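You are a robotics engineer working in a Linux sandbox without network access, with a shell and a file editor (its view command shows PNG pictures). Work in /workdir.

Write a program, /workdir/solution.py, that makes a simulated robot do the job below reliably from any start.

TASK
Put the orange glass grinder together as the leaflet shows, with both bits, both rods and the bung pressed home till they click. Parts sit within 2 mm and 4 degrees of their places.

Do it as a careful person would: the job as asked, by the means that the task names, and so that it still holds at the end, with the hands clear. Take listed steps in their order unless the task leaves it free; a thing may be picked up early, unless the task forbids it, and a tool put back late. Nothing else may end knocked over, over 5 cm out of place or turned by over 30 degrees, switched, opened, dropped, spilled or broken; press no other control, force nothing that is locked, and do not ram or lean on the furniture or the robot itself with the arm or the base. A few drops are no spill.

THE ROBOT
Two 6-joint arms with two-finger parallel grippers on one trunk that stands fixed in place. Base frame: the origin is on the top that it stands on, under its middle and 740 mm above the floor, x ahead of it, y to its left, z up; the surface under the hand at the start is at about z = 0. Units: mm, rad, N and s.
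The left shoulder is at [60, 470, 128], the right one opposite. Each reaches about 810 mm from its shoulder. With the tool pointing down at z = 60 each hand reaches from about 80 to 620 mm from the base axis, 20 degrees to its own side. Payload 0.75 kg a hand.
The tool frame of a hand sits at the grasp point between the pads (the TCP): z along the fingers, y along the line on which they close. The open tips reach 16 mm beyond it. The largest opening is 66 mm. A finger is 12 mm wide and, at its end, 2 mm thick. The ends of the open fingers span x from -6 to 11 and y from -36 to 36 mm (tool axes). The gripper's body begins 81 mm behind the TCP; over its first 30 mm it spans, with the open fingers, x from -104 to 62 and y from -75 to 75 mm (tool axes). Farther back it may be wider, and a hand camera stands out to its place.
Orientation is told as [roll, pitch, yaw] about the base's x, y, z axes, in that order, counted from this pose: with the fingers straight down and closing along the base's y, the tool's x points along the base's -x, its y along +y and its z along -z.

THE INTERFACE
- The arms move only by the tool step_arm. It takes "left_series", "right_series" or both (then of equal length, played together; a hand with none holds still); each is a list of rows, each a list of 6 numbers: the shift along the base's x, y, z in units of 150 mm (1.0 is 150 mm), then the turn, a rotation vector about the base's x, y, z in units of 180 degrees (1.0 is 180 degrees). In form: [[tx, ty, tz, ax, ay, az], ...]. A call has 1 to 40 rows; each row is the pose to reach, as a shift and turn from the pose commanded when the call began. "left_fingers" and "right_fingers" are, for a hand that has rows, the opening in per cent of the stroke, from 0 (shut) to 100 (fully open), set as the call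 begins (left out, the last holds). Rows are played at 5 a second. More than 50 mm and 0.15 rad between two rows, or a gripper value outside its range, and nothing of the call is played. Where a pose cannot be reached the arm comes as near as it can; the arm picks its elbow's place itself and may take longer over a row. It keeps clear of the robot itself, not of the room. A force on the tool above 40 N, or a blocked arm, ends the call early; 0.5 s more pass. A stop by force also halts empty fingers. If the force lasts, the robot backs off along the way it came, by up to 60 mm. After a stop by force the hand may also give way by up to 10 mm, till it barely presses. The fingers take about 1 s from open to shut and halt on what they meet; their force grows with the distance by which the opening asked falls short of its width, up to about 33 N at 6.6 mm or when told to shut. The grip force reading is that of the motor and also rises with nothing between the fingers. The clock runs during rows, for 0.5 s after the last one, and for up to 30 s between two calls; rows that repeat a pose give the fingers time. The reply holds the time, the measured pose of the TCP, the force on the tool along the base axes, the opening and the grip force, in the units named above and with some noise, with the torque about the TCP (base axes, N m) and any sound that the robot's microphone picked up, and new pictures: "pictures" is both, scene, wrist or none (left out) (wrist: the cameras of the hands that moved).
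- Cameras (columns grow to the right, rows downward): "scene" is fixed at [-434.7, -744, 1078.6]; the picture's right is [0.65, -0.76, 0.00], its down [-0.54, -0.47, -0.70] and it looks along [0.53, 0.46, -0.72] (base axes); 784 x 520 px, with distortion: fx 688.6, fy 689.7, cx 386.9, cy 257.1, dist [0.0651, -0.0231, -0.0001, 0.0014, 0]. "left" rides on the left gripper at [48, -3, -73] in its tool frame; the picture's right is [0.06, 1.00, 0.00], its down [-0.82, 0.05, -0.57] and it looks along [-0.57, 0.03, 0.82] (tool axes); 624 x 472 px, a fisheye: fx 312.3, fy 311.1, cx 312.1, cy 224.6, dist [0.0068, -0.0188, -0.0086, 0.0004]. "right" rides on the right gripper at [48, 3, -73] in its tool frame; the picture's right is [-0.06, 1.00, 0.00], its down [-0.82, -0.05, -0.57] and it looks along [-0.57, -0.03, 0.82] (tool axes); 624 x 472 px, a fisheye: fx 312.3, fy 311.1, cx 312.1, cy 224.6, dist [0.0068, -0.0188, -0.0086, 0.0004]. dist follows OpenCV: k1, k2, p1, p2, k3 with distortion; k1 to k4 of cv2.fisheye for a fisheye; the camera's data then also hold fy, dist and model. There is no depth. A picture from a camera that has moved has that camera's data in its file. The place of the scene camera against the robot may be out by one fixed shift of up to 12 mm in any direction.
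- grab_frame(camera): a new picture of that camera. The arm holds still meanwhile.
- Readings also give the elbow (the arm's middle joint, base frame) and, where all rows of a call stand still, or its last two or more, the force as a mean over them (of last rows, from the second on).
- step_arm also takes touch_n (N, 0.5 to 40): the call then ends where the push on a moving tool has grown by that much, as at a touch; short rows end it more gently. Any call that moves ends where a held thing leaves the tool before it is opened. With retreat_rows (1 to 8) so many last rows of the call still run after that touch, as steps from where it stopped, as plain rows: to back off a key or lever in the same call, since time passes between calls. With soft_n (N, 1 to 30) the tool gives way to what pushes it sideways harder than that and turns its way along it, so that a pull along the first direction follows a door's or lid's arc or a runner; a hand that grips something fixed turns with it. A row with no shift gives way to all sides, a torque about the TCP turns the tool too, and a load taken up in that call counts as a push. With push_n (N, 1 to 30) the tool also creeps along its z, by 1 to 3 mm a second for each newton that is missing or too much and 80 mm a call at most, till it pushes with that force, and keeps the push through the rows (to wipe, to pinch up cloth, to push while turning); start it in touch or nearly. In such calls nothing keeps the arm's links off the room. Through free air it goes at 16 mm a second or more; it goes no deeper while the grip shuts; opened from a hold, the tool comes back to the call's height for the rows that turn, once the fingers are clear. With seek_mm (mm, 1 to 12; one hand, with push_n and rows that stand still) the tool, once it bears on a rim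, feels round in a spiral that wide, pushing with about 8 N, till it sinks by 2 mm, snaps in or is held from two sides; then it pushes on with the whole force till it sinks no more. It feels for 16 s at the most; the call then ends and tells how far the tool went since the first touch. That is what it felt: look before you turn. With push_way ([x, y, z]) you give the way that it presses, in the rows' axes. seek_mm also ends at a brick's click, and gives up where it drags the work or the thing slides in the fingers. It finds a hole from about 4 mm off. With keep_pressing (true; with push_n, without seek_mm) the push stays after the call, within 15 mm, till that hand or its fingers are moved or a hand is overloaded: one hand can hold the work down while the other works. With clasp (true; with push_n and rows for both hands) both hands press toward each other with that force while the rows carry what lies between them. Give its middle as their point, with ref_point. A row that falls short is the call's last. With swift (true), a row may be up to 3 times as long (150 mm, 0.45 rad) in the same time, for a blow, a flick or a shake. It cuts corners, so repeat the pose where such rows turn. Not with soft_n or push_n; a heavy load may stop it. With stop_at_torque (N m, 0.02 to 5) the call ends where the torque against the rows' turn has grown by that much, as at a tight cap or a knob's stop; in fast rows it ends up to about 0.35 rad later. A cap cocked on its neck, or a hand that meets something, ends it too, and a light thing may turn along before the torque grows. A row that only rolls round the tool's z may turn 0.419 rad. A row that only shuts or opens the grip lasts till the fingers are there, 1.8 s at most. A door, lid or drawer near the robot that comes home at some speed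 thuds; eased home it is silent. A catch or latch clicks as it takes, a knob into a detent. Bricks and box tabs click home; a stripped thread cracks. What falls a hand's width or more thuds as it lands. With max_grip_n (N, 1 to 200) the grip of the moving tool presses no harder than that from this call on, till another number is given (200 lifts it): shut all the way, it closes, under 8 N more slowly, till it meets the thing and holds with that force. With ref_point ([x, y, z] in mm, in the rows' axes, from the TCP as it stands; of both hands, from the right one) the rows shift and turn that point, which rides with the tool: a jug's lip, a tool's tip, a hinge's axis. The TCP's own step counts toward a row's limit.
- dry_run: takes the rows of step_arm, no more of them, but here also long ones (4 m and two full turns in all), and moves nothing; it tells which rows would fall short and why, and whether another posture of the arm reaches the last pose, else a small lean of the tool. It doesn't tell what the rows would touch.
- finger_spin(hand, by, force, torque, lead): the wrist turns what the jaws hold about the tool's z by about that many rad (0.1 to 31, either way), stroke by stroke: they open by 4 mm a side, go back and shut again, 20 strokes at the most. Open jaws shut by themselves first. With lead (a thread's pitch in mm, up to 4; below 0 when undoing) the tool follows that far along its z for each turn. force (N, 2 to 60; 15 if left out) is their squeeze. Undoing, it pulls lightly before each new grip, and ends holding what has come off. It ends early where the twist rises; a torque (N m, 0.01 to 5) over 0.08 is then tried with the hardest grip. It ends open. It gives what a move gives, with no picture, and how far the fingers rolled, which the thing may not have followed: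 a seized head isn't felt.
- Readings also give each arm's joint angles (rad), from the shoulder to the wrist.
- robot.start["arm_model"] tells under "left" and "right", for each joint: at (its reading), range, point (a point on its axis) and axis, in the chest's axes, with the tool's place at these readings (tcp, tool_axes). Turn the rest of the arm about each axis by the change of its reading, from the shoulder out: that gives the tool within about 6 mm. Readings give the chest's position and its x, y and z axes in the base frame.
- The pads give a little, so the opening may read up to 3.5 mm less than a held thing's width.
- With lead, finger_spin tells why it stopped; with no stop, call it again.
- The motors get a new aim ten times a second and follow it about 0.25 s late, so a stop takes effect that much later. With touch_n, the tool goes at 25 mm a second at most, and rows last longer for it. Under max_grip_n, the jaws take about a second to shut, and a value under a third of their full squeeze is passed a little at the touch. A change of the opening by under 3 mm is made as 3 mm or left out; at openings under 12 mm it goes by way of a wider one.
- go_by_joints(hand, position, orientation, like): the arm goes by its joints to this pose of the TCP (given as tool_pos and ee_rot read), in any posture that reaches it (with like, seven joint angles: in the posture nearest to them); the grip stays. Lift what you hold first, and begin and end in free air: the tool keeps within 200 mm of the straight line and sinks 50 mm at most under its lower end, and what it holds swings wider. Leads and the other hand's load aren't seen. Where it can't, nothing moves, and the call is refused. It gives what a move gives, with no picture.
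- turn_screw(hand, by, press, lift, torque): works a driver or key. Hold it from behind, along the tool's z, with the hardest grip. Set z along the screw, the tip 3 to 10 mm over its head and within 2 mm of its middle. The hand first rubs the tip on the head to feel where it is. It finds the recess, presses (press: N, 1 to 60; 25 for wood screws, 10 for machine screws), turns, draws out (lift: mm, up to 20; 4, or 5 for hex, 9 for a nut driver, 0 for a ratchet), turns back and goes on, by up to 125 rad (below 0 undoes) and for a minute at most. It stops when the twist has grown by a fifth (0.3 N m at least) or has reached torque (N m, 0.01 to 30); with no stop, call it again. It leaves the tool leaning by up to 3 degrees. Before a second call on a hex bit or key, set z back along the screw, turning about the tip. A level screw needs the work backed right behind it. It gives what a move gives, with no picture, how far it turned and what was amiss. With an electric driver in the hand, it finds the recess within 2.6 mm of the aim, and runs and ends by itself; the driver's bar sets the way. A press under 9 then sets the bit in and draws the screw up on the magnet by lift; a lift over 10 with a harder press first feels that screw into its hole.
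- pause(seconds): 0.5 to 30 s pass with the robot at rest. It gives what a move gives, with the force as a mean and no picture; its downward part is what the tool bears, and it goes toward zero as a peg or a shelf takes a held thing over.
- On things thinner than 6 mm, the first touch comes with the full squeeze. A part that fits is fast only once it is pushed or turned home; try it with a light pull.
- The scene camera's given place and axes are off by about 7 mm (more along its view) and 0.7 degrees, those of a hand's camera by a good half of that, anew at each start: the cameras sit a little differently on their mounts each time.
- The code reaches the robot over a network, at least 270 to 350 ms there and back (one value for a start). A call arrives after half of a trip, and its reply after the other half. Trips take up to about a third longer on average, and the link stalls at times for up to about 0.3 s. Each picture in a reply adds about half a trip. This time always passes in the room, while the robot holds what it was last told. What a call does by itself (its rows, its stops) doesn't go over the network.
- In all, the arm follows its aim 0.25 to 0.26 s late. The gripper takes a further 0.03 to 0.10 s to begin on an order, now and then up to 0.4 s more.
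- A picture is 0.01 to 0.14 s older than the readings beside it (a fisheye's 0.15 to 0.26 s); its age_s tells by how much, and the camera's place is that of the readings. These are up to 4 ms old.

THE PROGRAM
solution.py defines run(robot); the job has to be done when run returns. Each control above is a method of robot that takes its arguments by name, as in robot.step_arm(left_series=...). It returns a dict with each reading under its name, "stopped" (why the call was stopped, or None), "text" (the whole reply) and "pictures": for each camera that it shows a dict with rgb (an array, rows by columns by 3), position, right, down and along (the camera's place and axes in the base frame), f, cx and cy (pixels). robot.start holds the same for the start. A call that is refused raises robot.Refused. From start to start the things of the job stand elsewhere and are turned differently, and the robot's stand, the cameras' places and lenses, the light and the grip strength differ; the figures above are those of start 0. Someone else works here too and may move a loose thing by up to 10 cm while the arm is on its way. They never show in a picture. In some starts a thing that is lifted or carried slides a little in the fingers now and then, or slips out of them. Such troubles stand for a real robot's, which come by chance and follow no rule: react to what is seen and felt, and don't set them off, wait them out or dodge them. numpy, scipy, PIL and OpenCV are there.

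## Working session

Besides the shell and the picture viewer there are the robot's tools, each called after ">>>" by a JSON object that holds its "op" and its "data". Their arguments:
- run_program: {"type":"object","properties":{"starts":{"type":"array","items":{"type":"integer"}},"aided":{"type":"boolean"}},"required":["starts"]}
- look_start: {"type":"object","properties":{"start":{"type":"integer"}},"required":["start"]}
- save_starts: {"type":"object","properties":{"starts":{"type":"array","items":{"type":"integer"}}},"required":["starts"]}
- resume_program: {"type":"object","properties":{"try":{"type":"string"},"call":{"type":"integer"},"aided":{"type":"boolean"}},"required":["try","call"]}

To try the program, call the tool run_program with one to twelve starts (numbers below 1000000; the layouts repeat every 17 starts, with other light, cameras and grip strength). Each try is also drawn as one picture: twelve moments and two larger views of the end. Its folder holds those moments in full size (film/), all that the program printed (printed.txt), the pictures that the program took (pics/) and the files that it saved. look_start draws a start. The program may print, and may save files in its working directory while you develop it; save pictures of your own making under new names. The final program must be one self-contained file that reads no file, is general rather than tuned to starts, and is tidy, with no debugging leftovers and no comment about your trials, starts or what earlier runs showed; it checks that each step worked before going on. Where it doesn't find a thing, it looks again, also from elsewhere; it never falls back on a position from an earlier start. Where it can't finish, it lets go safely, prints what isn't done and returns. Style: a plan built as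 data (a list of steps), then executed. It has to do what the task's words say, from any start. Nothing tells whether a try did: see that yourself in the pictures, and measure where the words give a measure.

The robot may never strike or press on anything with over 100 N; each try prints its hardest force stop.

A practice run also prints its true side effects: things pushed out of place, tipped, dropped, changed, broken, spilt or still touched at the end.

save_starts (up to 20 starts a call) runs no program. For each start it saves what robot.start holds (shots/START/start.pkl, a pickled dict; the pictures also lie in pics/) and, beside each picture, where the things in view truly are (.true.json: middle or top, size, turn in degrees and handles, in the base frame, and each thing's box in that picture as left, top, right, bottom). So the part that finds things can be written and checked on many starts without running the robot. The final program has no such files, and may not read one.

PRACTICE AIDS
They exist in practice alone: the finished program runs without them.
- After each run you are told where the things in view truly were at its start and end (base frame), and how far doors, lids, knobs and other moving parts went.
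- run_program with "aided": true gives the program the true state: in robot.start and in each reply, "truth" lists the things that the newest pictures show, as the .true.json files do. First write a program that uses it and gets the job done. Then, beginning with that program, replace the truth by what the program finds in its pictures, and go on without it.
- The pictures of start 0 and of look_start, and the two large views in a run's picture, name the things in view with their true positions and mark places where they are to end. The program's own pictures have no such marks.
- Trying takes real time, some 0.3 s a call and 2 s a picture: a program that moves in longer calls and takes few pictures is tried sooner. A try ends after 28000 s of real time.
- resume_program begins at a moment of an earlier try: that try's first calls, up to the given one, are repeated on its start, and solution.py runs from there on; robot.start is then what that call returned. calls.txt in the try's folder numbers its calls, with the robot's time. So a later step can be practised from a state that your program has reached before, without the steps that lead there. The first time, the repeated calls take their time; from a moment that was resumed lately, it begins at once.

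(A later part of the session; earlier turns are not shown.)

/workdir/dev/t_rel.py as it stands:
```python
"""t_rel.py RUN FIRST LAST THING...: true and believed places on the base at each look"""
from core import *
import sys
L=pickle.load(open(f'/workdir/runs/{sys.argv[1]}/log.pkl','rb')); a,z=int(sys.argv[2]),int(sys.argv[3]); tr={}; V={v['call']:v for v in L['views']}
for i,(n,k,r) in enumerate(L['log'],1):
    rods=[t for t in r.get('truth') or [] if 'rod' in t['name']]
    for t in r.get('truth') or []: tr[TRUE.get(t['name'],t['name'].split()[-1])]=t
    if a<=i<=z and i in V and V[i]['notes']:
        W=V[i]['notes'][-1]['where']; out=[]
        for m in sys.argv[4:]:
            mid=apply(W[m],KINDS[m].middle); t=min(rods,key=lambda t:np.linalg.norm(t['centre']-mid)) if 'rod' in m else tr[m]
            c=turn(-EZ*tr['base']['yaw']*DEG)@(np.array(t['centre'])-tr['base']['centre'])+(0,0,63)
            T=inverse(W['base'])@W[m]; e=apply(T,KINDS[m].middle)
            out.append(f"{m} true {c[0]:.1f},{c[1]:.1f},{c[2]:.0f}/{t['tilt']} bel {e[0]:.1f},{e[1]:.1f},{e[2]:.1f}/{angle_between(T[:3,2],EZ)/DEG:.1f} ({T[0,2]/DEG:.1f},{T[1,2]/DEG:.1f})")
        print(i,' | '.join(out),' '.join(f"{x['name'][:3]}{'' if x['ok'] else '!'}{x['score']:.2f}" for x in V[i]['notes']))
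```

>>> {"op": "run_program", "data": {"starts": [212,213,214,215,216,219,222,224,226,228], "aided": true}}

```text
start 212: the program ran to its end; ended at 1370 s after 807 calls; force stops 0; side effects: none; picture: runs/042_start212/film.png
truly, at the start (base frame, mm): grinder motor base middle [398.0, 32.0, 63.0], turned 98.0 degrees; grinder water pan middle [126.0, 191.0, 13.0], turned -42.0 degrees; grinder work grid middle [247.0, -233.0, 12.0], turned 176.0 degrees; wick sponge middle [408.0, -338.0, 23.0], turned -93.0 degrees; splash shield middle [451.0, 451.0, 69.0], turned -86.0 degrees; large grinding bit middle [158.0, -92.0, 11.0], turned -19.0 degrees; small grinding bit middle [264.0, -84.0, 15.0], turned 25.0 degrees; filler bung middle [262.0, 1.0, 10.0], turned -127.0 degrees; shield rod middle [459.0, 332.0, 42.0], turned -86.0 degrees; shield rod middle [463.0, 282.0, 42.0], turned -86.0 degrees; draining stand middle [457.0, 372.0, 16.0], turned -86.0 degrees; grinder leaflet middle [652.0, 22.0, 133.0], turned -87.0 degrees
truly, at the end (base frame, mm): grinder motor base middle [398.0, 33.0, 63.0], turned 98.0 degrees; grinder water pan middle [413.0, 34.0, 85.0], turned 98.0 degrees; grinder work grid middle [412.0, 34.0, 103.0], turned 98.0 degrees; wick sponge middle [376.0, 29.0, 99.0], turned -82.0 degrees; splash shield middle [321.0, 22.0, 133.0], turned -82.0 degrees; large grinding bit middle [393.0, 32.0, 105.0], turned 76.0 degrees; small grinding bit middle [393.0, 32.0, 131.0], turned 110.0 degrees; filler bung middle [447.0, 76.0, 102.0], turned -130.0 degrees; shield rod middle [329.0, -38.0, 96.0], turned -157.0 degrees; shield rod middle [312.0, 81.0, 96.0], turned -128.0 degrees; draining stand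 middle [452.0, 373.0, 16.0], turned -87.0 degrees
[807] the grinder is put together

start 213: the program ran to its end; ended at 1523 s after 935 calls; force stops 0; side effects: none; picture: runs/042_start213/film.png
truly, at the start (base frame, mm): grinder motor base middle [343.0, -50.0, 63.0], turned -83.0 degrees; grinder water pan middle [229.0, 180.0, 13.0], turned -39.0 degrees; grinder work grid middle [281.0, -254.0, 12.0], turned -76.0 degrees; wick sponge middle [472.0, -182.0, 23.0], turned 41.0 degrees; splash shield middle [432.0, 352.0, 69.0], turned -92.0 degrees; large grinding bit middle [226.0, -361.0, 11.0], turned -9.0 degrees; small grinding bit middle [119.0, -243.0, 15.0], turned -85.0 degrees; filler bung middle [368.0, 389.0, 10.0], turned -51.0 degrees; shield rod middle [428.0, 232.0, 42.0], turned -92.0 degrees; shield rod middle [426.0, 182.0, 42.0], turned -92.0 degrees; draining stand middle [429.0, 272.0, 16.0], turned -92.0 degrees; grinder leaflet middle [654.0, -215.0, 133.0], turned -90.0 degrees
truly, at the end (base frame, mm): grinder motor base middle [343.0, -50.0, 63.0], turned -83.0 degrees; grinder water pan middle [327.0, -52.0, 85.0], turned -83.0 degrees; grinder work grid middle [328.0, -52.0, 103.0], turned -83.0 degrees; wick sponge middle [365.0, -48.0, 99.0], turned 97.0 degrees; splash shield middle [420.0, -41.0, 133.0], turned -83.0 degrees; large grinding bit middle [348.0, -50.0, 105.0], turned 32.0 degrees; small grinding bit middle [348.0, -50.0, 131.0], turned -112.0 degrees; filler bung middle [292.0, -92.0, 101.0], turned -139.0 degrees; shield rod middle [413.0, 19.0, 96.0], turned -128.0 degrees; shield rod middle [427.0, -101.0, 96.0], turned 141.0 degrees; draining stand middle [428.0,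 273.0, 16.0], turned -92.0 degrees
[407] sponge: it didn't go in
[495] sponge: it didn't go in
[935] the grinder is put together

start 214: the program ran to its end; ended at 1327 s after 690 calls; force stops 0; side effects: none; picture: runs/042_start214/film.png
truly, at the start (base frame, mm): grinder motor base middle [260.0, -42.0, 63.0], turned -20.0 degrees; grinder water pan middle [160.0, 191.0, 13.0], turned 35.0 degrees; grinder work grid middle [214.0, -266.0, 12.0], turned 16.0 degrees; wick sponge middle [70.0, -316.0, 23.0], turned -84.0 degrees; splash shield middle [394.0, 350.0, 69.0], turned -100.0 degrees; large grinding bit middle [305.0, -456.0, 11.0], turned 119.0 degrees; small grinding bit middle [359.0, -269.0, 15.0], turned 83.0 degrees; shield rod middle [372.0, 232.0, 42.0], turned -100.0 degrees; shield rod middle [364.0, 183.0, 42.0], turned -100.0 degrees; draining stand middle [380.0, 271.0, 16.0], turned -100.0 degrees; grinder leaflet middle [608.0, -200.0, 133.0], turned -83.0 degrees
truly, at the end (base frame, mm): grinder motor base middle [260.0, -42.0, 63.0], turned -20.0 degrees; grinder water pan middle [255.0, -56.0, 85.0], turned -20.0 degrees; grinder work grid middle [255.0, -57.0, 103.0], turned -20.0 degrees; wick sponge middle [268.0, -22.0, 99.0], turned 160.0 degrees; splash shield middle [286.0, 31.0, 133.0], turned -20.0 degrees; large grinding bit middle [261.0, -37.0, 105.0], turned -132.0 degrees; small grinding bit middle [261.0, -37.0, 131.0], turned 132.0 degrees; filler bung middle [275.0, -107.0, 101.0], turned 73.0 degrees; shield rod middle [230.0, 52.0, 96.0], turned -155.0 degrees; shield rod middle [343.0, 11.0, 96.0], turned -127.0 degrees; draining stand middle [375.0, 274.0, 16.0], turned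 -101.0 degrees
[690] the grinder is put together

start 215: the program ran to its end; ended at 1296 s after 714 calls; force stops 0; side effects: none; picture: runs/042_start215/film.png
truly, at the start (base frame, mm): grinder motor base middle [230.0, 59.0, 63.0], turned 155.0 degrees; grinder water pan middle [237.0, 284.0, 13.0], turned -175.0 degrees; grinder work grid middle [80.0, -262.0, 12.0], turned 60.0 degrees; wick sponge middle [484.0, -18.0, 23.0], turned -121.0 degrees; splash shield middle [427.0, 433.0, 69.0], turned -70.0 degrees; large grinding bit middle [407.0, -297.0, 11.0], turned 97.0 degrees; small grinding bit middle [126.0, -129.0, 15.0], turned 147.0 degrees; filler bung middle [407.0, -68.0, 10.0], turned -130.0 degrees; shield rod middle [469.0, 321.0, 42.0], turned -70.0 degrees; shield rod middle [486.0, 274.0, 42.0], turned -70.0 degrees; draining stand middle [455.0, 358.0, 16.0], turned -70.0 degrees
truly, at the end (base frame, mm): grinder motor base middle [230.0, 59.0, 63.0], turned 155.0 degrees; grinder water pan middle [236.0, 73.0, 85.0], turned 155.0 degrees; grinder work grid middle [236.0, 73.0, 103.0], turned 155.0 degrees; wick sponge middle [221.0, 39.0, 99.0], turned 155.0 degrees; splash shield middle [196.0, -12.0, 133.0], turned -25.0 degrees; large grinding bit middle [228.0, 54.0, 105.0], turned 132.0 degrees; small grinding bit middle [228.0, 54.0, 131.0], turned 103.0 degrees; filler bung middle [220.0, 124.0, 101.0], turned -116.0 degrees; shield rod middle [251.0, -37.0, 96.0], turned -160.0 degrees; shield rod middle [143.0, 13.0, 96.0], turned -146.0 degrees; draining stand middle [452.0, 360.0, 16.0], turned -70.0 degrees
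[22] pan: lost sight of it on the way down
[714] the grinder is put together

start 216: the program ran to its end; ended at 1193 s after 656 calls; force stops 0; side effects: none; picture: runs/042_start216/film.png
truly, at the start (base frame, mm): grinder motor base middle [173.0, 2.0, 63.0], turned -91.0 degrees; grinder water pan middle [88.0, 250.0, 13.0], turned 98.0 degrees; grinder work grid middle [225.0, -198.0, 12.0], turned -45.0 degrees; wick sponge middle [38.0, -117.0, 23.0], turned 122.0 degrees; splash shield middle [339.0, 214.0, 69.0], turned -95.0 degrees; large grinding bit middle [70.0, -274.0, 11.0], turned 7.0 degrees; small grinding bit middle [384.0, -351.0, 15.0], turned -146.0 degrees; filler bung middle [235.0, 355.0, 10.0], turned 10.0 degrees; shield rod middle [329.0, 95.0, 42.0], turned -95.0 degrees; shield rod middle [325.0, 45.0, 42.0], turned -95.0 degrees; draining stand middle [332.0, 135.0, 16.0], turned -95.0 degrees; grinder leaflet middle [537.0, -109.0, 133.0], turned -96.0 degrees
truly, at the end (base frame, mm): grinder motor base middle [173.0, 2.0, 63.0], turned -91.0 degrees; grinder water pan middle [158.0, 3.0, 85.0], turned -91.0 degrees; grinder work grid middle [158.0, 3.0, 103.0], turned -91.0 degrees; wick sponge middle [196.0, 2.0, 99.0], turned -91.0 degrees; splash shield middle [250.0, 1.0, 133.0], turned -91.0 degrees; large grinding bit middle [178.0, 2.0, 105.0], turned -157.0 degrees; small grinding bit middle [178.0, 2.0, 131.0], turned 168.0 degrees; filler bung middle [117.0, -32.0, 101.0], turned -58.0 degrees; shield rod middle [252.0, 60.0, 96.0], turned -143.0 degrees; shield rod middle [249.0, -60.0, 96.0], turned -77.0 degrees
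[525] second rod: the fingers missed it
[656] the grinder is put together

start 219: the program ran to its end; ended at 1219 s after 675 calls; force stops 0; side effects: none; picture: runs/042_start219/film.png
truly, at the start (base frame, mm): grinder motor base middle [206.0, 21.0, 63.0], turned -169.0 degrees; grinder water pan middle [194.0, 285.0, 13.0], turned -14.0 degrees; grinder work grid middle [292.0, -180.0, 12.0], turned 92.0 degrees; wick sponge middle [235.0, -320.0, 23.0], turned 25.0 degrees; splash shield middle [391.0, 321.0, 69.0], turned -89.0 degrees; large grinding bit middle [407.0, -142.0, 11.0], turned 40.0 degrees; small grinding bit middle [311.0, -295.0, 15.0], turned 125.0 degrees; filler bung middle [356.0, 128.0, 10.0], turned 138.0 degrees; shield rod middle [393.0, 201.0, 42.0], turned -89.0 degrees; shield rod middle [395.0, 151.0, 42.0], turned -89.0 degrees; draining stand middle [393.0, 241.0, 16.0], turned -89.0 degrees; grinder leaflet middle [552.0, -31.0, 133.0], turned -86.0 degrees
truly, at the end (base frame, mm): grinder motor base middle [206.0, 21.0, 63.0], turned -169.0 degrees; grinder water pan middle [203.0, 36.0, 85.0], turned -169.0 degrees; grinder work grid middle [202.0, 35.0, 103.0], turned -169.0 degrees; wick sponge middle [210.0, -1.0, 99.0], turned 11.0 degrees; splash shield middle [222.0, -55.0, 133.0], turned -169.0 degrees; large grinding bit middle [207.0, 16.0, 105.0], turned 55.0 degrees; small grinding bit middle [207.0, 16.0, 131.0], turned 168.0 degrees; filler bung middle [159.0, 68.0, 101.0], turned -179.0 degrees; shield rod middle [280.0, -44.0, 96.0], turned -152.0 degrees; shield rod middle [163.0, -67.0, 96.0], turned -93.0 degrees; draining stand middle [388.0, 243.0, 16.0], turned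 -89.0 degrees
[675] the grinder is put together

start 222: the program ran to its end; ended at 1233 s after 670 calls; force stops 0; side effects: none; picture: runs/042_start222/film.png
truly, at the start (base frame, mm): grinder motor base middle [244.0, -48.0, 63.0], turned -155.0 degrees; grinder water pan middle [117.0, 228.0, 13.0], turned -27.0 degrees; grinder work grid middle [111.0, -276.0, 12.0], turned 76.0 degrees; wick sponge middle [277.0, -201.0, 23.0], turned 143.0 degrees; splash shield middle [352.0, 343.0, 69.0], turned -71.0 degrees; large grinding bit middle [274.0, -390.0, 11.0], turned -95.0 degrees; small grinding bit middle [387.0, -225.0, 15.0], turned -29.0 degrees; filler bung middle [397.0, -46.0, 10.0], turned 143.0 degrees; shield rod middle [391.0, 229.0, 42.0], turned -71.0 degrees; shield rod middle [407.0, 182.0, 42.0], turned -71.0 degrees; grinder leaflet middle [569.0, -228.0, 133.0], turned -78.0 degrees; draining stand middle [378.0, 267.0, 16.0], turned -71.0 degrees
truly, at the end (base frame, mm): grinder motor base middle [244.0, -48.0, 63.0], turned -155.0 degrees; grinder water pan middle [238.0, -34.0, 85.0], turned -156.0 degrees; grinder work grid middle [238.0, -35.0, 103.0], turned -155.0 degrees; wick sponge middle [254.0, -69.0, 99.0], turned -155.0 degrees; splash shield middle [276.0, -118.0, 133.0], turned -155.0 degrees; large grinding bit middle [246.0, -52.0, 105.0], turned 1.0 degrees; small grinding bit middle [246.0, -52.0, 131.0], turned 49.0 degrees; filler bung middle [188.0, -13.0, 101.0], turned 126.0 degrees; shield rod middle [331.0, -94.0, 96.0], turned -164.0 degrees; shield rod middle [222.0, -144.0, 96.0], turned -127.0 degrees; draining stand middle [375.0, 271.0, 16.0], turned -71.0 degrees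; grinder leaflet middle [569.0, -228.0, 133.0], turned -78.0 degrees
[670] the grinder is put together

start 224: the program ran to its end; ended at 1285 s after 693 calls; force stops 0; side effects: none; picture: runs/042_start224/film.png
truly, at the start (base frame, mm): grinder motor base middle [171.0, -5.0, 63.0], turned 173.0 degrees; grinder water pan middle [208.0, 193.0, 13.0], turned 90.0 degrees; grinder work grid middle [258.0, -251.0, 12.0], turned -114.0 degrees; wick sponge middle [63.0, -240.0, 23.0], turned -165.0 degrees; splash shield middle [390.0, 317.0, 69.0], turned -91.0 degrees; large grinding bit middle [206.0, -418.0, 11.0], turned 91.0 degrees; small grinding bit middle [135.0, -176.0, 15.0], turned 34.0 degrees; filler bung middle [436.0, 185.0, 11.0], turned 87.0 degrees; shield rod middle [389.0, 197.0, 42.0], turned -91.0 degrees; shield rod middle [389.0, 147.0, 42.0], turned -91.0 degrees; draining stand middle [389.0, 237.0, 16.0], turned -91.0 degrees; grinder leaflet middle [519.0, -232.0, 133.0], turned -91.0 degrees
truly, at the end (base frame, mm): grinder motor base middle [171.0, -6.0, 63.0], turned 173.0 degrees; grinder water pan middle [173.0, 9.0, 85.0], turned 173.0 degrees; grinder work grid middle [174.0, 9.0, 103.0], turned 173.0 degrees; wick sponge middle [168.0, -28.0, 99.0], turned 172.0 degrees; splash shield middle [162.0, -82.0, 133.0], turned 173.0 degrees; large grinding bit middle [171.0, -11.0, 105.0], turned 150.0 degrees; small grinding bit middle [171.0, -10.0, 131.0], turned 23.0 degrees; filler bung middle [143.0, 53.0, 101.0], turned -131.0 degrees; shield rod middle [221.0, -91.0, 96.0], turned -158.0 degrees; shield rod middle [102.0, -75.0, 96.0], turned 157.0 degrees; draining stand middle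 [385.0, 242.0, 16.0], turned -91.0 degrees; grinder leaflet middle [519.0, -232.0, 133.0], turned -91.0 degrees
[693] the grinder is put together

start 226: the program ran to its end; ended at 1233 s after 667 calls; force stops 0; side effects: none; picture: runs/042_start226/film.png
truly, at the start (base frame, mm): grinder motor base middle [191.0, -59.0, 63.0], turned -79.0 degrees; grinder water pan middle [137.0, 271.0, 13.0], turned -174.0 degrees; grinder work grid middle [199.0, -271.0, 12.0], turned -76.0 degrees; wick sponge middle [350.0, -232.0, 23.0], turned 84.0 degrees; splash shield middle [381.0, 346.0, 69.0], turned -109.0 degrees; large grinding bit middle [174.0, -392.0, 11.0], turned -74.0 degrees; small grinding bit middle [321.0, -285.0, 15.0], turned 98.0 degrees; filler bung middle [123.0, 90.0, 10.0], turned -45.0 degrees; shield rod middle [341.0, 233.0, 42.0], turned -109.0 degrees; shield rod middle [324.0, 185.0, 42.0], turned -109.0 degrees; grinder leaflet middle [517.0, -269.0, 133.0], turned -97.0 degrees; draining stand middle [354.0, 270.0, 16.0], turned -109.0 degrees
truly, at the end (base frame, mm): grinder motor base middle [191.0, -59.0, 63.0], turned -79.0 degrees; grinder water pan middle [176.0, -61.0, 85.0], turned -79.0 degrees; grinder work grid middle [176.0, -61.0, 103.0], turned -79.0 degrees; wick sponge middle [214.0, -54.0, 99.0], turned -79.0 degrees; splash shield middle [268.0, -44.0, 133.0], turned -79.0 degrees; large grinding bit middle [196.0, -58.0, 105.0], turned 121.0 degrees; small grinding bit middle [197.0, -58.0, 131.0], turned 71.0 degrees; filler bung middle [144.0, -104.0, 101.0], turned -12.0 degrees; shield rod middle [257.0, 15.0, 96.0], turned -169.0 degrees; shield rod middle [279.0, -103.0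, 96.0], turned 178.0 degrees; draining stand middle [350.0, 273.0, 16.0], turned -111.0 degrees; grinder leaflet middle [517.0, -269.0, 133.0], turned -97.0 degrees
[345] large bit: lost sight of it on the way down
[667] the grinder is put together

start 228: the program ran to its end; ended at 2816 s after 1090 calls; force stops 0; side effects: none; picture: runs/042_start228/film.png
truly, at the start (base frame, mm): grinder motor base middle [291.0, -43.0, 63.0], turned -95.0 degrees; grinder water pan middle [170.0, 274.0, 13.0], turned -129.0 degrees; grinder work grid middle [199.0, -241.0, 12.0], turned -43.0 degrees; wick sponge middle [263.0, -438.0, 23.0], turned -38.0 degrees; splash shield middle [432.0, 329.0, 69.0], turned -81.0 degrees; large grinding bit middle [484.0, -53.0, 11.0], turned 174.0 degrees; small grinding bit middle [218.0, -418.0, 15.0], turned -119.0 degrees; filler bung middle [458.0, 41.0, 10.0], turned 0.0 degrees; shield rod middle [450.0, 210.0, 42.0], turned -81.0 degrees; shield rod middle [457.0, 161.0, 42.0], turned -81.0 degrees; draining stand middle [444.0, 250.0, 16.0], turned -81.0 degrees; grinder leaflet middle [611.0, -89.0, 133.0], turned -90.0 degrees
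truly, at the end (base frame, mm): grinder motor base middle [292.0, -43.0, 63.0], turned -94.0 degrees; grinder water pan middle [276.0, -42.0, 85.0], turned -96.0 degrees; grinder work grid middle [159.0, 107.0, 12.0], turned -79.0 degrees; wick sponge middle [313.0, -45.0, 99.0], turned 89.0 degrees; splash shield middle [370.0, -49.0, 133.0], turned -94.0 degrees; large grinding bit middle [297.0, -43.0, 105.0], turned 123.0 degrees; small grinding bit middle [297.0, -43.0, 131.0], turned 55.0 degrees; filler bung middle [233.0, -67.0, 86.0], turned -33.0 degrees; shield rod middle [374.0, 11.0, 96.0], turned -140.0 degrees; shield rod middle [365.0, -109.0, 96.0], turned 175.0 degrees; draining stand middle [440.0, 252.0, 16.0], turned -82.0 degrees
[309] bung: it didn't click
[468] bung: it didn't go in
[546] bung: it didn't go in
[643] bung: it doesn't sit right
[647] bung: lost sight of it on the way down
[676] bung: can't get a close look at the bung
[1090] not done: bung
```

```bash
cd /workdir/dev; export OMP_NUM_THREADS=1; awk -F'[][]' '$2>=150 && $2<=720' ../runs/042_start228/notes.txt | grep -v only | cut -c1-110 | head -90; python3 t_rel.py 042_start228 215 335 bung | cut -c1-150
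```

```text
[157]    grasp [ 0.54 -0.7   0.37]
[168]    close grid [13.32  0.96  0.74  0.3 ]
[173]    rim 33.5 [0.13 2.52 0.24]
[190]    rim 6.3 [ 0.44 -0.15  0.47]
[196]    felt [0.5 0.5 0.3] [ 0.   3.1 12.6]
[198]    seen [0.6 0.7 0.2] 
[201]    after True [0.67 0.71 0.3 ]
[204] bung left 0.02 tilt -15 at [ 0.  0. 16.] w 22 False
[210]    close left [13.38  1.3   0.26  0.59]
[221]    grasp [ 0.31 -3.71  0.47]
[232]    close bung [16.33  0.45 -0.73  0.53]
[239]    rim 7 [0.38 1.12 0.23]
[245]    circle 1.5 1 [0.3 6.2 0.1] [  5.2 -13.9   5.5]  
[247]    circle 2 1 [0.3 6.8 0.3] [-0.8  2.3 -2.7]  
[249]    circle 2.5 1 [0.3 6.8 0.4] [-0.3  1.8 -1.5]  
[249]    felt [0.3 6.8 0.4] [-0.3  1.8 -1.5]
[251]    seen [0.1 7.7 0.3] 
[257]    close bung [12.89  0.91  4.45  0.65]
[267]    rim 7 [0.4  3.01 1.04]
[275]    circle 1.5 1 [0.3 5.5 1.9] [ 3.5 -9.2  8.3]  
[277]    circle 2 1 [0.2 6.1 2.1] [ 0.2 -3.4  3.2]  
[279]    circle 2.5 1 [0.2 5.9 2.3] [ 1.7 -7.5  6.4]  
[279]    felt [0.2 5.9 2.3] [ 1.7 -7.5  6.4]
[281]    seen [0.2 6.1 2.2] 
[283]    circle 1.3 4 [0.2 5.3 2.3] [-0.2  0.4  1.1]  
[285]    circle 1.3 4 [0.2 4.2 2.3] [  4.8 -10.5  10.5]  
[287]    circle 1.3 4 [0.3 3.8 2.3] [ 2.  -7.2 13.8]  
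[289]    circle 1.3 4 [0.1 1.8 2.1] [-2.4  5.9 11.5]  
[291]    circle 1.3 4 [0.  1.8 2.5] [-1.4  4.1 19.3]  
[293]    circle 1.3 4 [0.1 1.7 2.2] [-0.7 -2.3 26.4]  
[295]    circle 1.3 4 [0.1 1.7 2.2] [-1.7  3.4 28.5]  
[297]    circle 1.3 0 [0.1 1.7 2.3] [ 0.2  0.8 28.6]  
[299]    circle 1.3 0 [0.1 1.8 2.2] [ 1.1 -2.4 28.8]  
[301]    circle 1.3 0 [0.2 1.8 2.2] [-2.3  7.1 26.1]  
[303]    circle 1.3 0 [0.1 1.8 2.5] [-1.8  3.8 27.8]  
[305]    circle 1.3 0 [0.1 1.8 2.4] [-0.2  1.1 29.4]  
[307]    circle 1.3 0 [0.1 1.7 2.4] [-0.8  1.5 27.1]  
[309] bung: it didn't click
[318]    close bung [17.81  1.55 -1.92  0.92]
[327] bung right -0.0 tilt -7 at [ 0.  0. 15.] w 22 False
[333]    close right [13.16  1.37  1.88  0.64]
[348]    grasp [ 0.89 -4.33  0.24]
[357]    close bung [17.59  0.57 -0.35  0.57]
[371] bung right -0.01 tilt -7 at [ 0.  0. 15.] w 22 False
[378]    close right [14.12  0.68 -0.22  0.15]
[388]    grasp [ 0.39 -1.06  0.19]
[398]    close bung [14.74  1.12  1.4   0.31]
[410]    rim 7 [0.59 0.34 0.37]
[418]    felt [ 0.8 -7.7  0.1] [0.3 1.5 4.8]
[420]    seen [ 1.3 -8.   0.3] 
[426]    close bung [9.51 1.86 1.42 0.24]
[435]    rim 7 [0.41 0.25 0.17]
[444]    felt [ 0.3 -8.1  0.1] [0.5 2.7 4.1]
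[446]    seen [ 0.2 -8.5  0.2] 
[452]    close bung [8.91 1.15 0.28 0.11]
[456]    rim 7 [0.24 3.29 0.18]
[465]    felt [ 0.4 -8.4  0.4] [0.4 1.2 4.1]
[467]    seen [ 0.5 -9.2  0.4] 
[468] bung: it didn't go in
[476]    close bung [11.92  1.31  0.82  0.25]
[486]    rim 7 [1.14 0.47 0.44]
[494]    felt [ 0.8 -7.5  0.6] [-0.2  1.8  5.1]
[496]    seen [ 0.6 -7.4  0.4] 
[502]    close bung [9.19 2.51 0.02 0.23]
[507]    rim 7 [0.12 3.05 0.48]
[516]    felt [ 0.3 -7.9  0.8] [0.2 2.7 4.9]
[518]    seen [ 0.6 -8.3  0.1] 
[524]    close bung [13.76  1.17 -1.37  0.27]
[534]    rim 7 [ 0.33 -0.05  0.76]
[543]    felt [ 0.5 -8.1  0.8] [1.3 1.  3. ]
[545]    seen [ 0.7 -8.6  0.6] 
[546] bung: it didn't go in
[553]    close bung [19.84  1.56  0.22  0.59]
[563] bung left 0.52 tilt -22 at [ 0.  0. 16.] w 22 False
[569]    close left [13.82  0.63 -2.05  0.36]
[581]    grasp [ 0.59 -4.68  0.21]
[592]    close bung [15.35  0.99 -0.44  0.3 ]
[599]    rim 7 [0.25 3.28 0.32]
[607]    felt [ 1.1 -8.3  0.4] [  7.2 -17.6   2.6]
[609]    seen [0.1 1.1 0.1] 
[611]    circle 1.3 4 [ 2.3 -1.4  0.7] [-2.4  7.2 -1.7]  
[613]    circle 1.3 4 [0.1 0.8 0. ] [ 1.3 -3.9  6.2]  
[615]    circle 1.3 4 [0.8 1.  0.3] [ 0.8 -2.5  9.2]  
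[617]    circle 1.3 4 [0.6 0.8 0.2] [-3.7  8.2  8.4]  
[619]    circle 1.3 4 [0.7 0.  0.5] [  4.5 -11.3  21.5]  
[621]    circle 1.3 4 [ 2.  -4.   0.9] [ 2.  -0.8 18.7]  
[623]    circle 1.3 4 [0.2 1.  0. ] [-0.8  1.9 19.7]  
[625]    circle 1.3 4 [0.2 0.8 0.2] [ 0.8  2.2 27.7]  
[627]    circle 1.3 0 [0.2 0.9 0.1] [ 0.9 -1.2 26.8]  
[629]    circle 1.3 0 [0.4 1.1 0.2] [  5.4 -12.7  33.7]  
217 bung true -98.2,159.0,10/0 bel -96.7,159.8,10.3/0.0 (0.0,0.0) bun0.80
224 bung true -99.1,158.0,53/1 bel -97.9,158.6,53.5/1.0 (0.5,0.9) bun0.68
226 bung true 36.8,-54.0,149/1 bel 37.6,-53.7,147.4/11.2 (-9.6,-5.6) bas0.77 gri0.92 bun0.64
228 bung true 36.8,-54.0,144/10 bel 37.5,-54.4,142.7/0.3 (0.2,0.2) bas0.84 gri0.92 bun0.67
230 bung true 33.8,-53.3,134/10 bel 33.5,-54.7,134.7/10.2 (8.7,5.4) bas0.82 gri0.91 bun0.68
232 bung true 35.8,-53.1,117/1 bel 35.4,-54.5,117.8/0.6 (0.6,-0.0) bas0.68 gri0.91 bun0.63
236 bung true 35.8,-54.1,112/1 bel 36.0,-55.1,112.6/0.2 (0.1,-0.1) bas0.78 gri0.91 bun0.62
243 bung true 36.8,-53.0,108/1 bel 36.2,-54.0,108.1/0.4 (-0.1,-0.4) bas0.76 gri0.91 bun0.67
245 bung true 36.8,-53.0,107/1 bel 36.2,-53.9,106.9/0.1 (-0.1,-0.1) bas0.80 gri0.91 bun0.67
247 bung true 35.8,-53.1,107/1 bel 36.0,-53.9,107.5/0.3 (-0.3,-0.1) bas0.79 gri0.91 bun0.68
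249 bung true 36.8,-53.0,107/2 bel 36.3,-53.8,107.6/0.4 (-0.4,-0.1) bas0.78 gri0.91 bun0.65
251 bung true 36.8,-53.0,109/1 bel 36.6,-53.6,108.5/0.2 (-0.0,0.2) bas0.79 gri0.91 bun0.63
253 bung true 35.8,-53.1,136/1 bel 35.4,-54.1,136.5/0.4 (0.3,0.2) bas0.83 gri0.93 bun0.67
255 bung true 36.7,-52.0,131/1 bel 36.7,-52.5,131.7/0.3 (-0.2,-0.2) bas0.80 gri0.92 bun0.69
257 bung true 37.8,-52.9,123/1 bel 37.1,-53.5,123.2/0.5 (-0.5,-0.1) bas0.75 gri0.91 bun0.73
264 bung true 35.8,-54.1,113/1 bel 35.8,-54.5,113.5/0.6 (-0.5,-0.1) bas0.80 gri0.91 bun0.63
273 bung true 36.8,-53.0,106/3 bel 36.2,-53.7,106.6/1.7 (-1.6,-0.4) bas0.78 gri0.91 bun0.65
275 bung true 35.8,-53.1,106/3 bel 35.6,-53.7,106.3/1.8 (-1.7,-0.5) bas0.78 gri0.91 bun0.67
277 bung true 36.8,-53.0,107/3 bel 36.1,-53.6,106.8/1.9 (-1.9,-0.3) bas0.80 gri0.91 bun0.67
279 bung true 36.8,-53.0,106/3 bel 36.2,-53.6,106.7/2.2 (-2.1,-0.6) bas0.80 gri0.91 bun0.68
281 bung true 36.8,-53.0,107/3 bel 36.3,-53.5,106.8/2.1 (-2.0,-0.5) bas0.80 gri0.91 bun0.64
283 bung true 36.8,-53.0,106/3 bel 36.4,-53.5,106.2/2.2 (-2.1,-0.4) bas0.76 gri0.91 bun0.66
285 bung true 36.8,-53.0,105/3 bel 36.1,-53.9,104.9/2.2 (-2.1,-0.6) bas0.79 gri0.92 bun0.68
287 bung true 35.8,-53.1,104/3 bel 35.6,-54.1,104.5/2.2 (-2.1,-0.6) bas0.76 gri0.91 bun0.69
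289 bung true 34.8,-53.2,102/3 bel 35.0,-54.3,102.5/2.1 (-2.0,-0.6) bas0.78 gri0.92 bun0.69
291 bung true 35.8,-53.1,102/3 bel 35.1,-54.3,102.4/2.5 (-2.3,-0.9) bas0.78 gri0.91 bun0.69
293 bung true 34.8,-53.2,102/3 bel 35.0,-54.3,102.3/2.2 (-2.1,-0.8) bas0.78 gri0.91 bun0.68
295 bung true 34.8,-53.2,102/3 bel 35.0,-54.3,102.3/2.3 (-2.1,-1.0) bas0.78 gri0.91 bun0.70
297 bung true 34.8,-53.2,102/3 bel 34.9,-54.3,102.3/2.4 (-2.1,-1.1) bas0.78 gri0.91 bun0.69
299 bung true 34.8,-53.2,102/3 bel 34.9,-54.3,102.4/2.3 (-2.1,-1.1) bas0.80 gri0.91 bun0.69
301 bung true 34.8,-53.2,102/3 bel 34.9,-54.4,102.4/2.3 (-2.1,-1.0) bas0.80 gri0.91 bun0.71
303 bung true 34.8,-53.2,102/3 bel 34.9,-54.4,102.4/2.6 (-2.3,-1.3) bas0.79 gri0.91 bun0.63
305 bung true 34.8,-53.2,102/3 bel 34.9,-54.4,102.4/2.6 (-2.2,-1.3) bas0.78 gri0.91 bun0.67
307 bung true 34.8,-53.2,102/3 bel 34.9,-54.4,102.3/2.6 (-2.2,-1.4) bas0.79 gri0.91 bun0.68
314 bung true -108.5,-183.1,61/3 bel -108.8,-183.7,62.4/1.5 (-1.2,-0.9) bun0.61
316 bung true -108.5,-183.1,38/2 bel -109.5,-183.7,39.5/0.6 (-0.5,-0.3) bas0.58 bun0.60
318 bung true -107.6,-181.1,18/0 bel -109.5,-181.9,19.8/0.8 (0.8,0.2) bas0.66 bun0.65
327 bung true -107.6,-181.1,12/0 bel -109.4,-182.1,13.3/0.5 (0.3,0.4) bun0.76
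329 bung true -107.6,-181.1,12/0 bel -109.0,-181.3,13.4/0.5 (0.3,0.4) sta0.84 bun0.76
331 bung true -107.6,-181.1,12/0 bel -109.0,-181.4,13.3/0.4 (0.2,0.4) sta0.84 bun0.77
333 bung true -107.6,-181.1,12/0 bel -109.0,-181.5,13.3/0.4 (0.2,0.3) sta0.83 bun0.75
```

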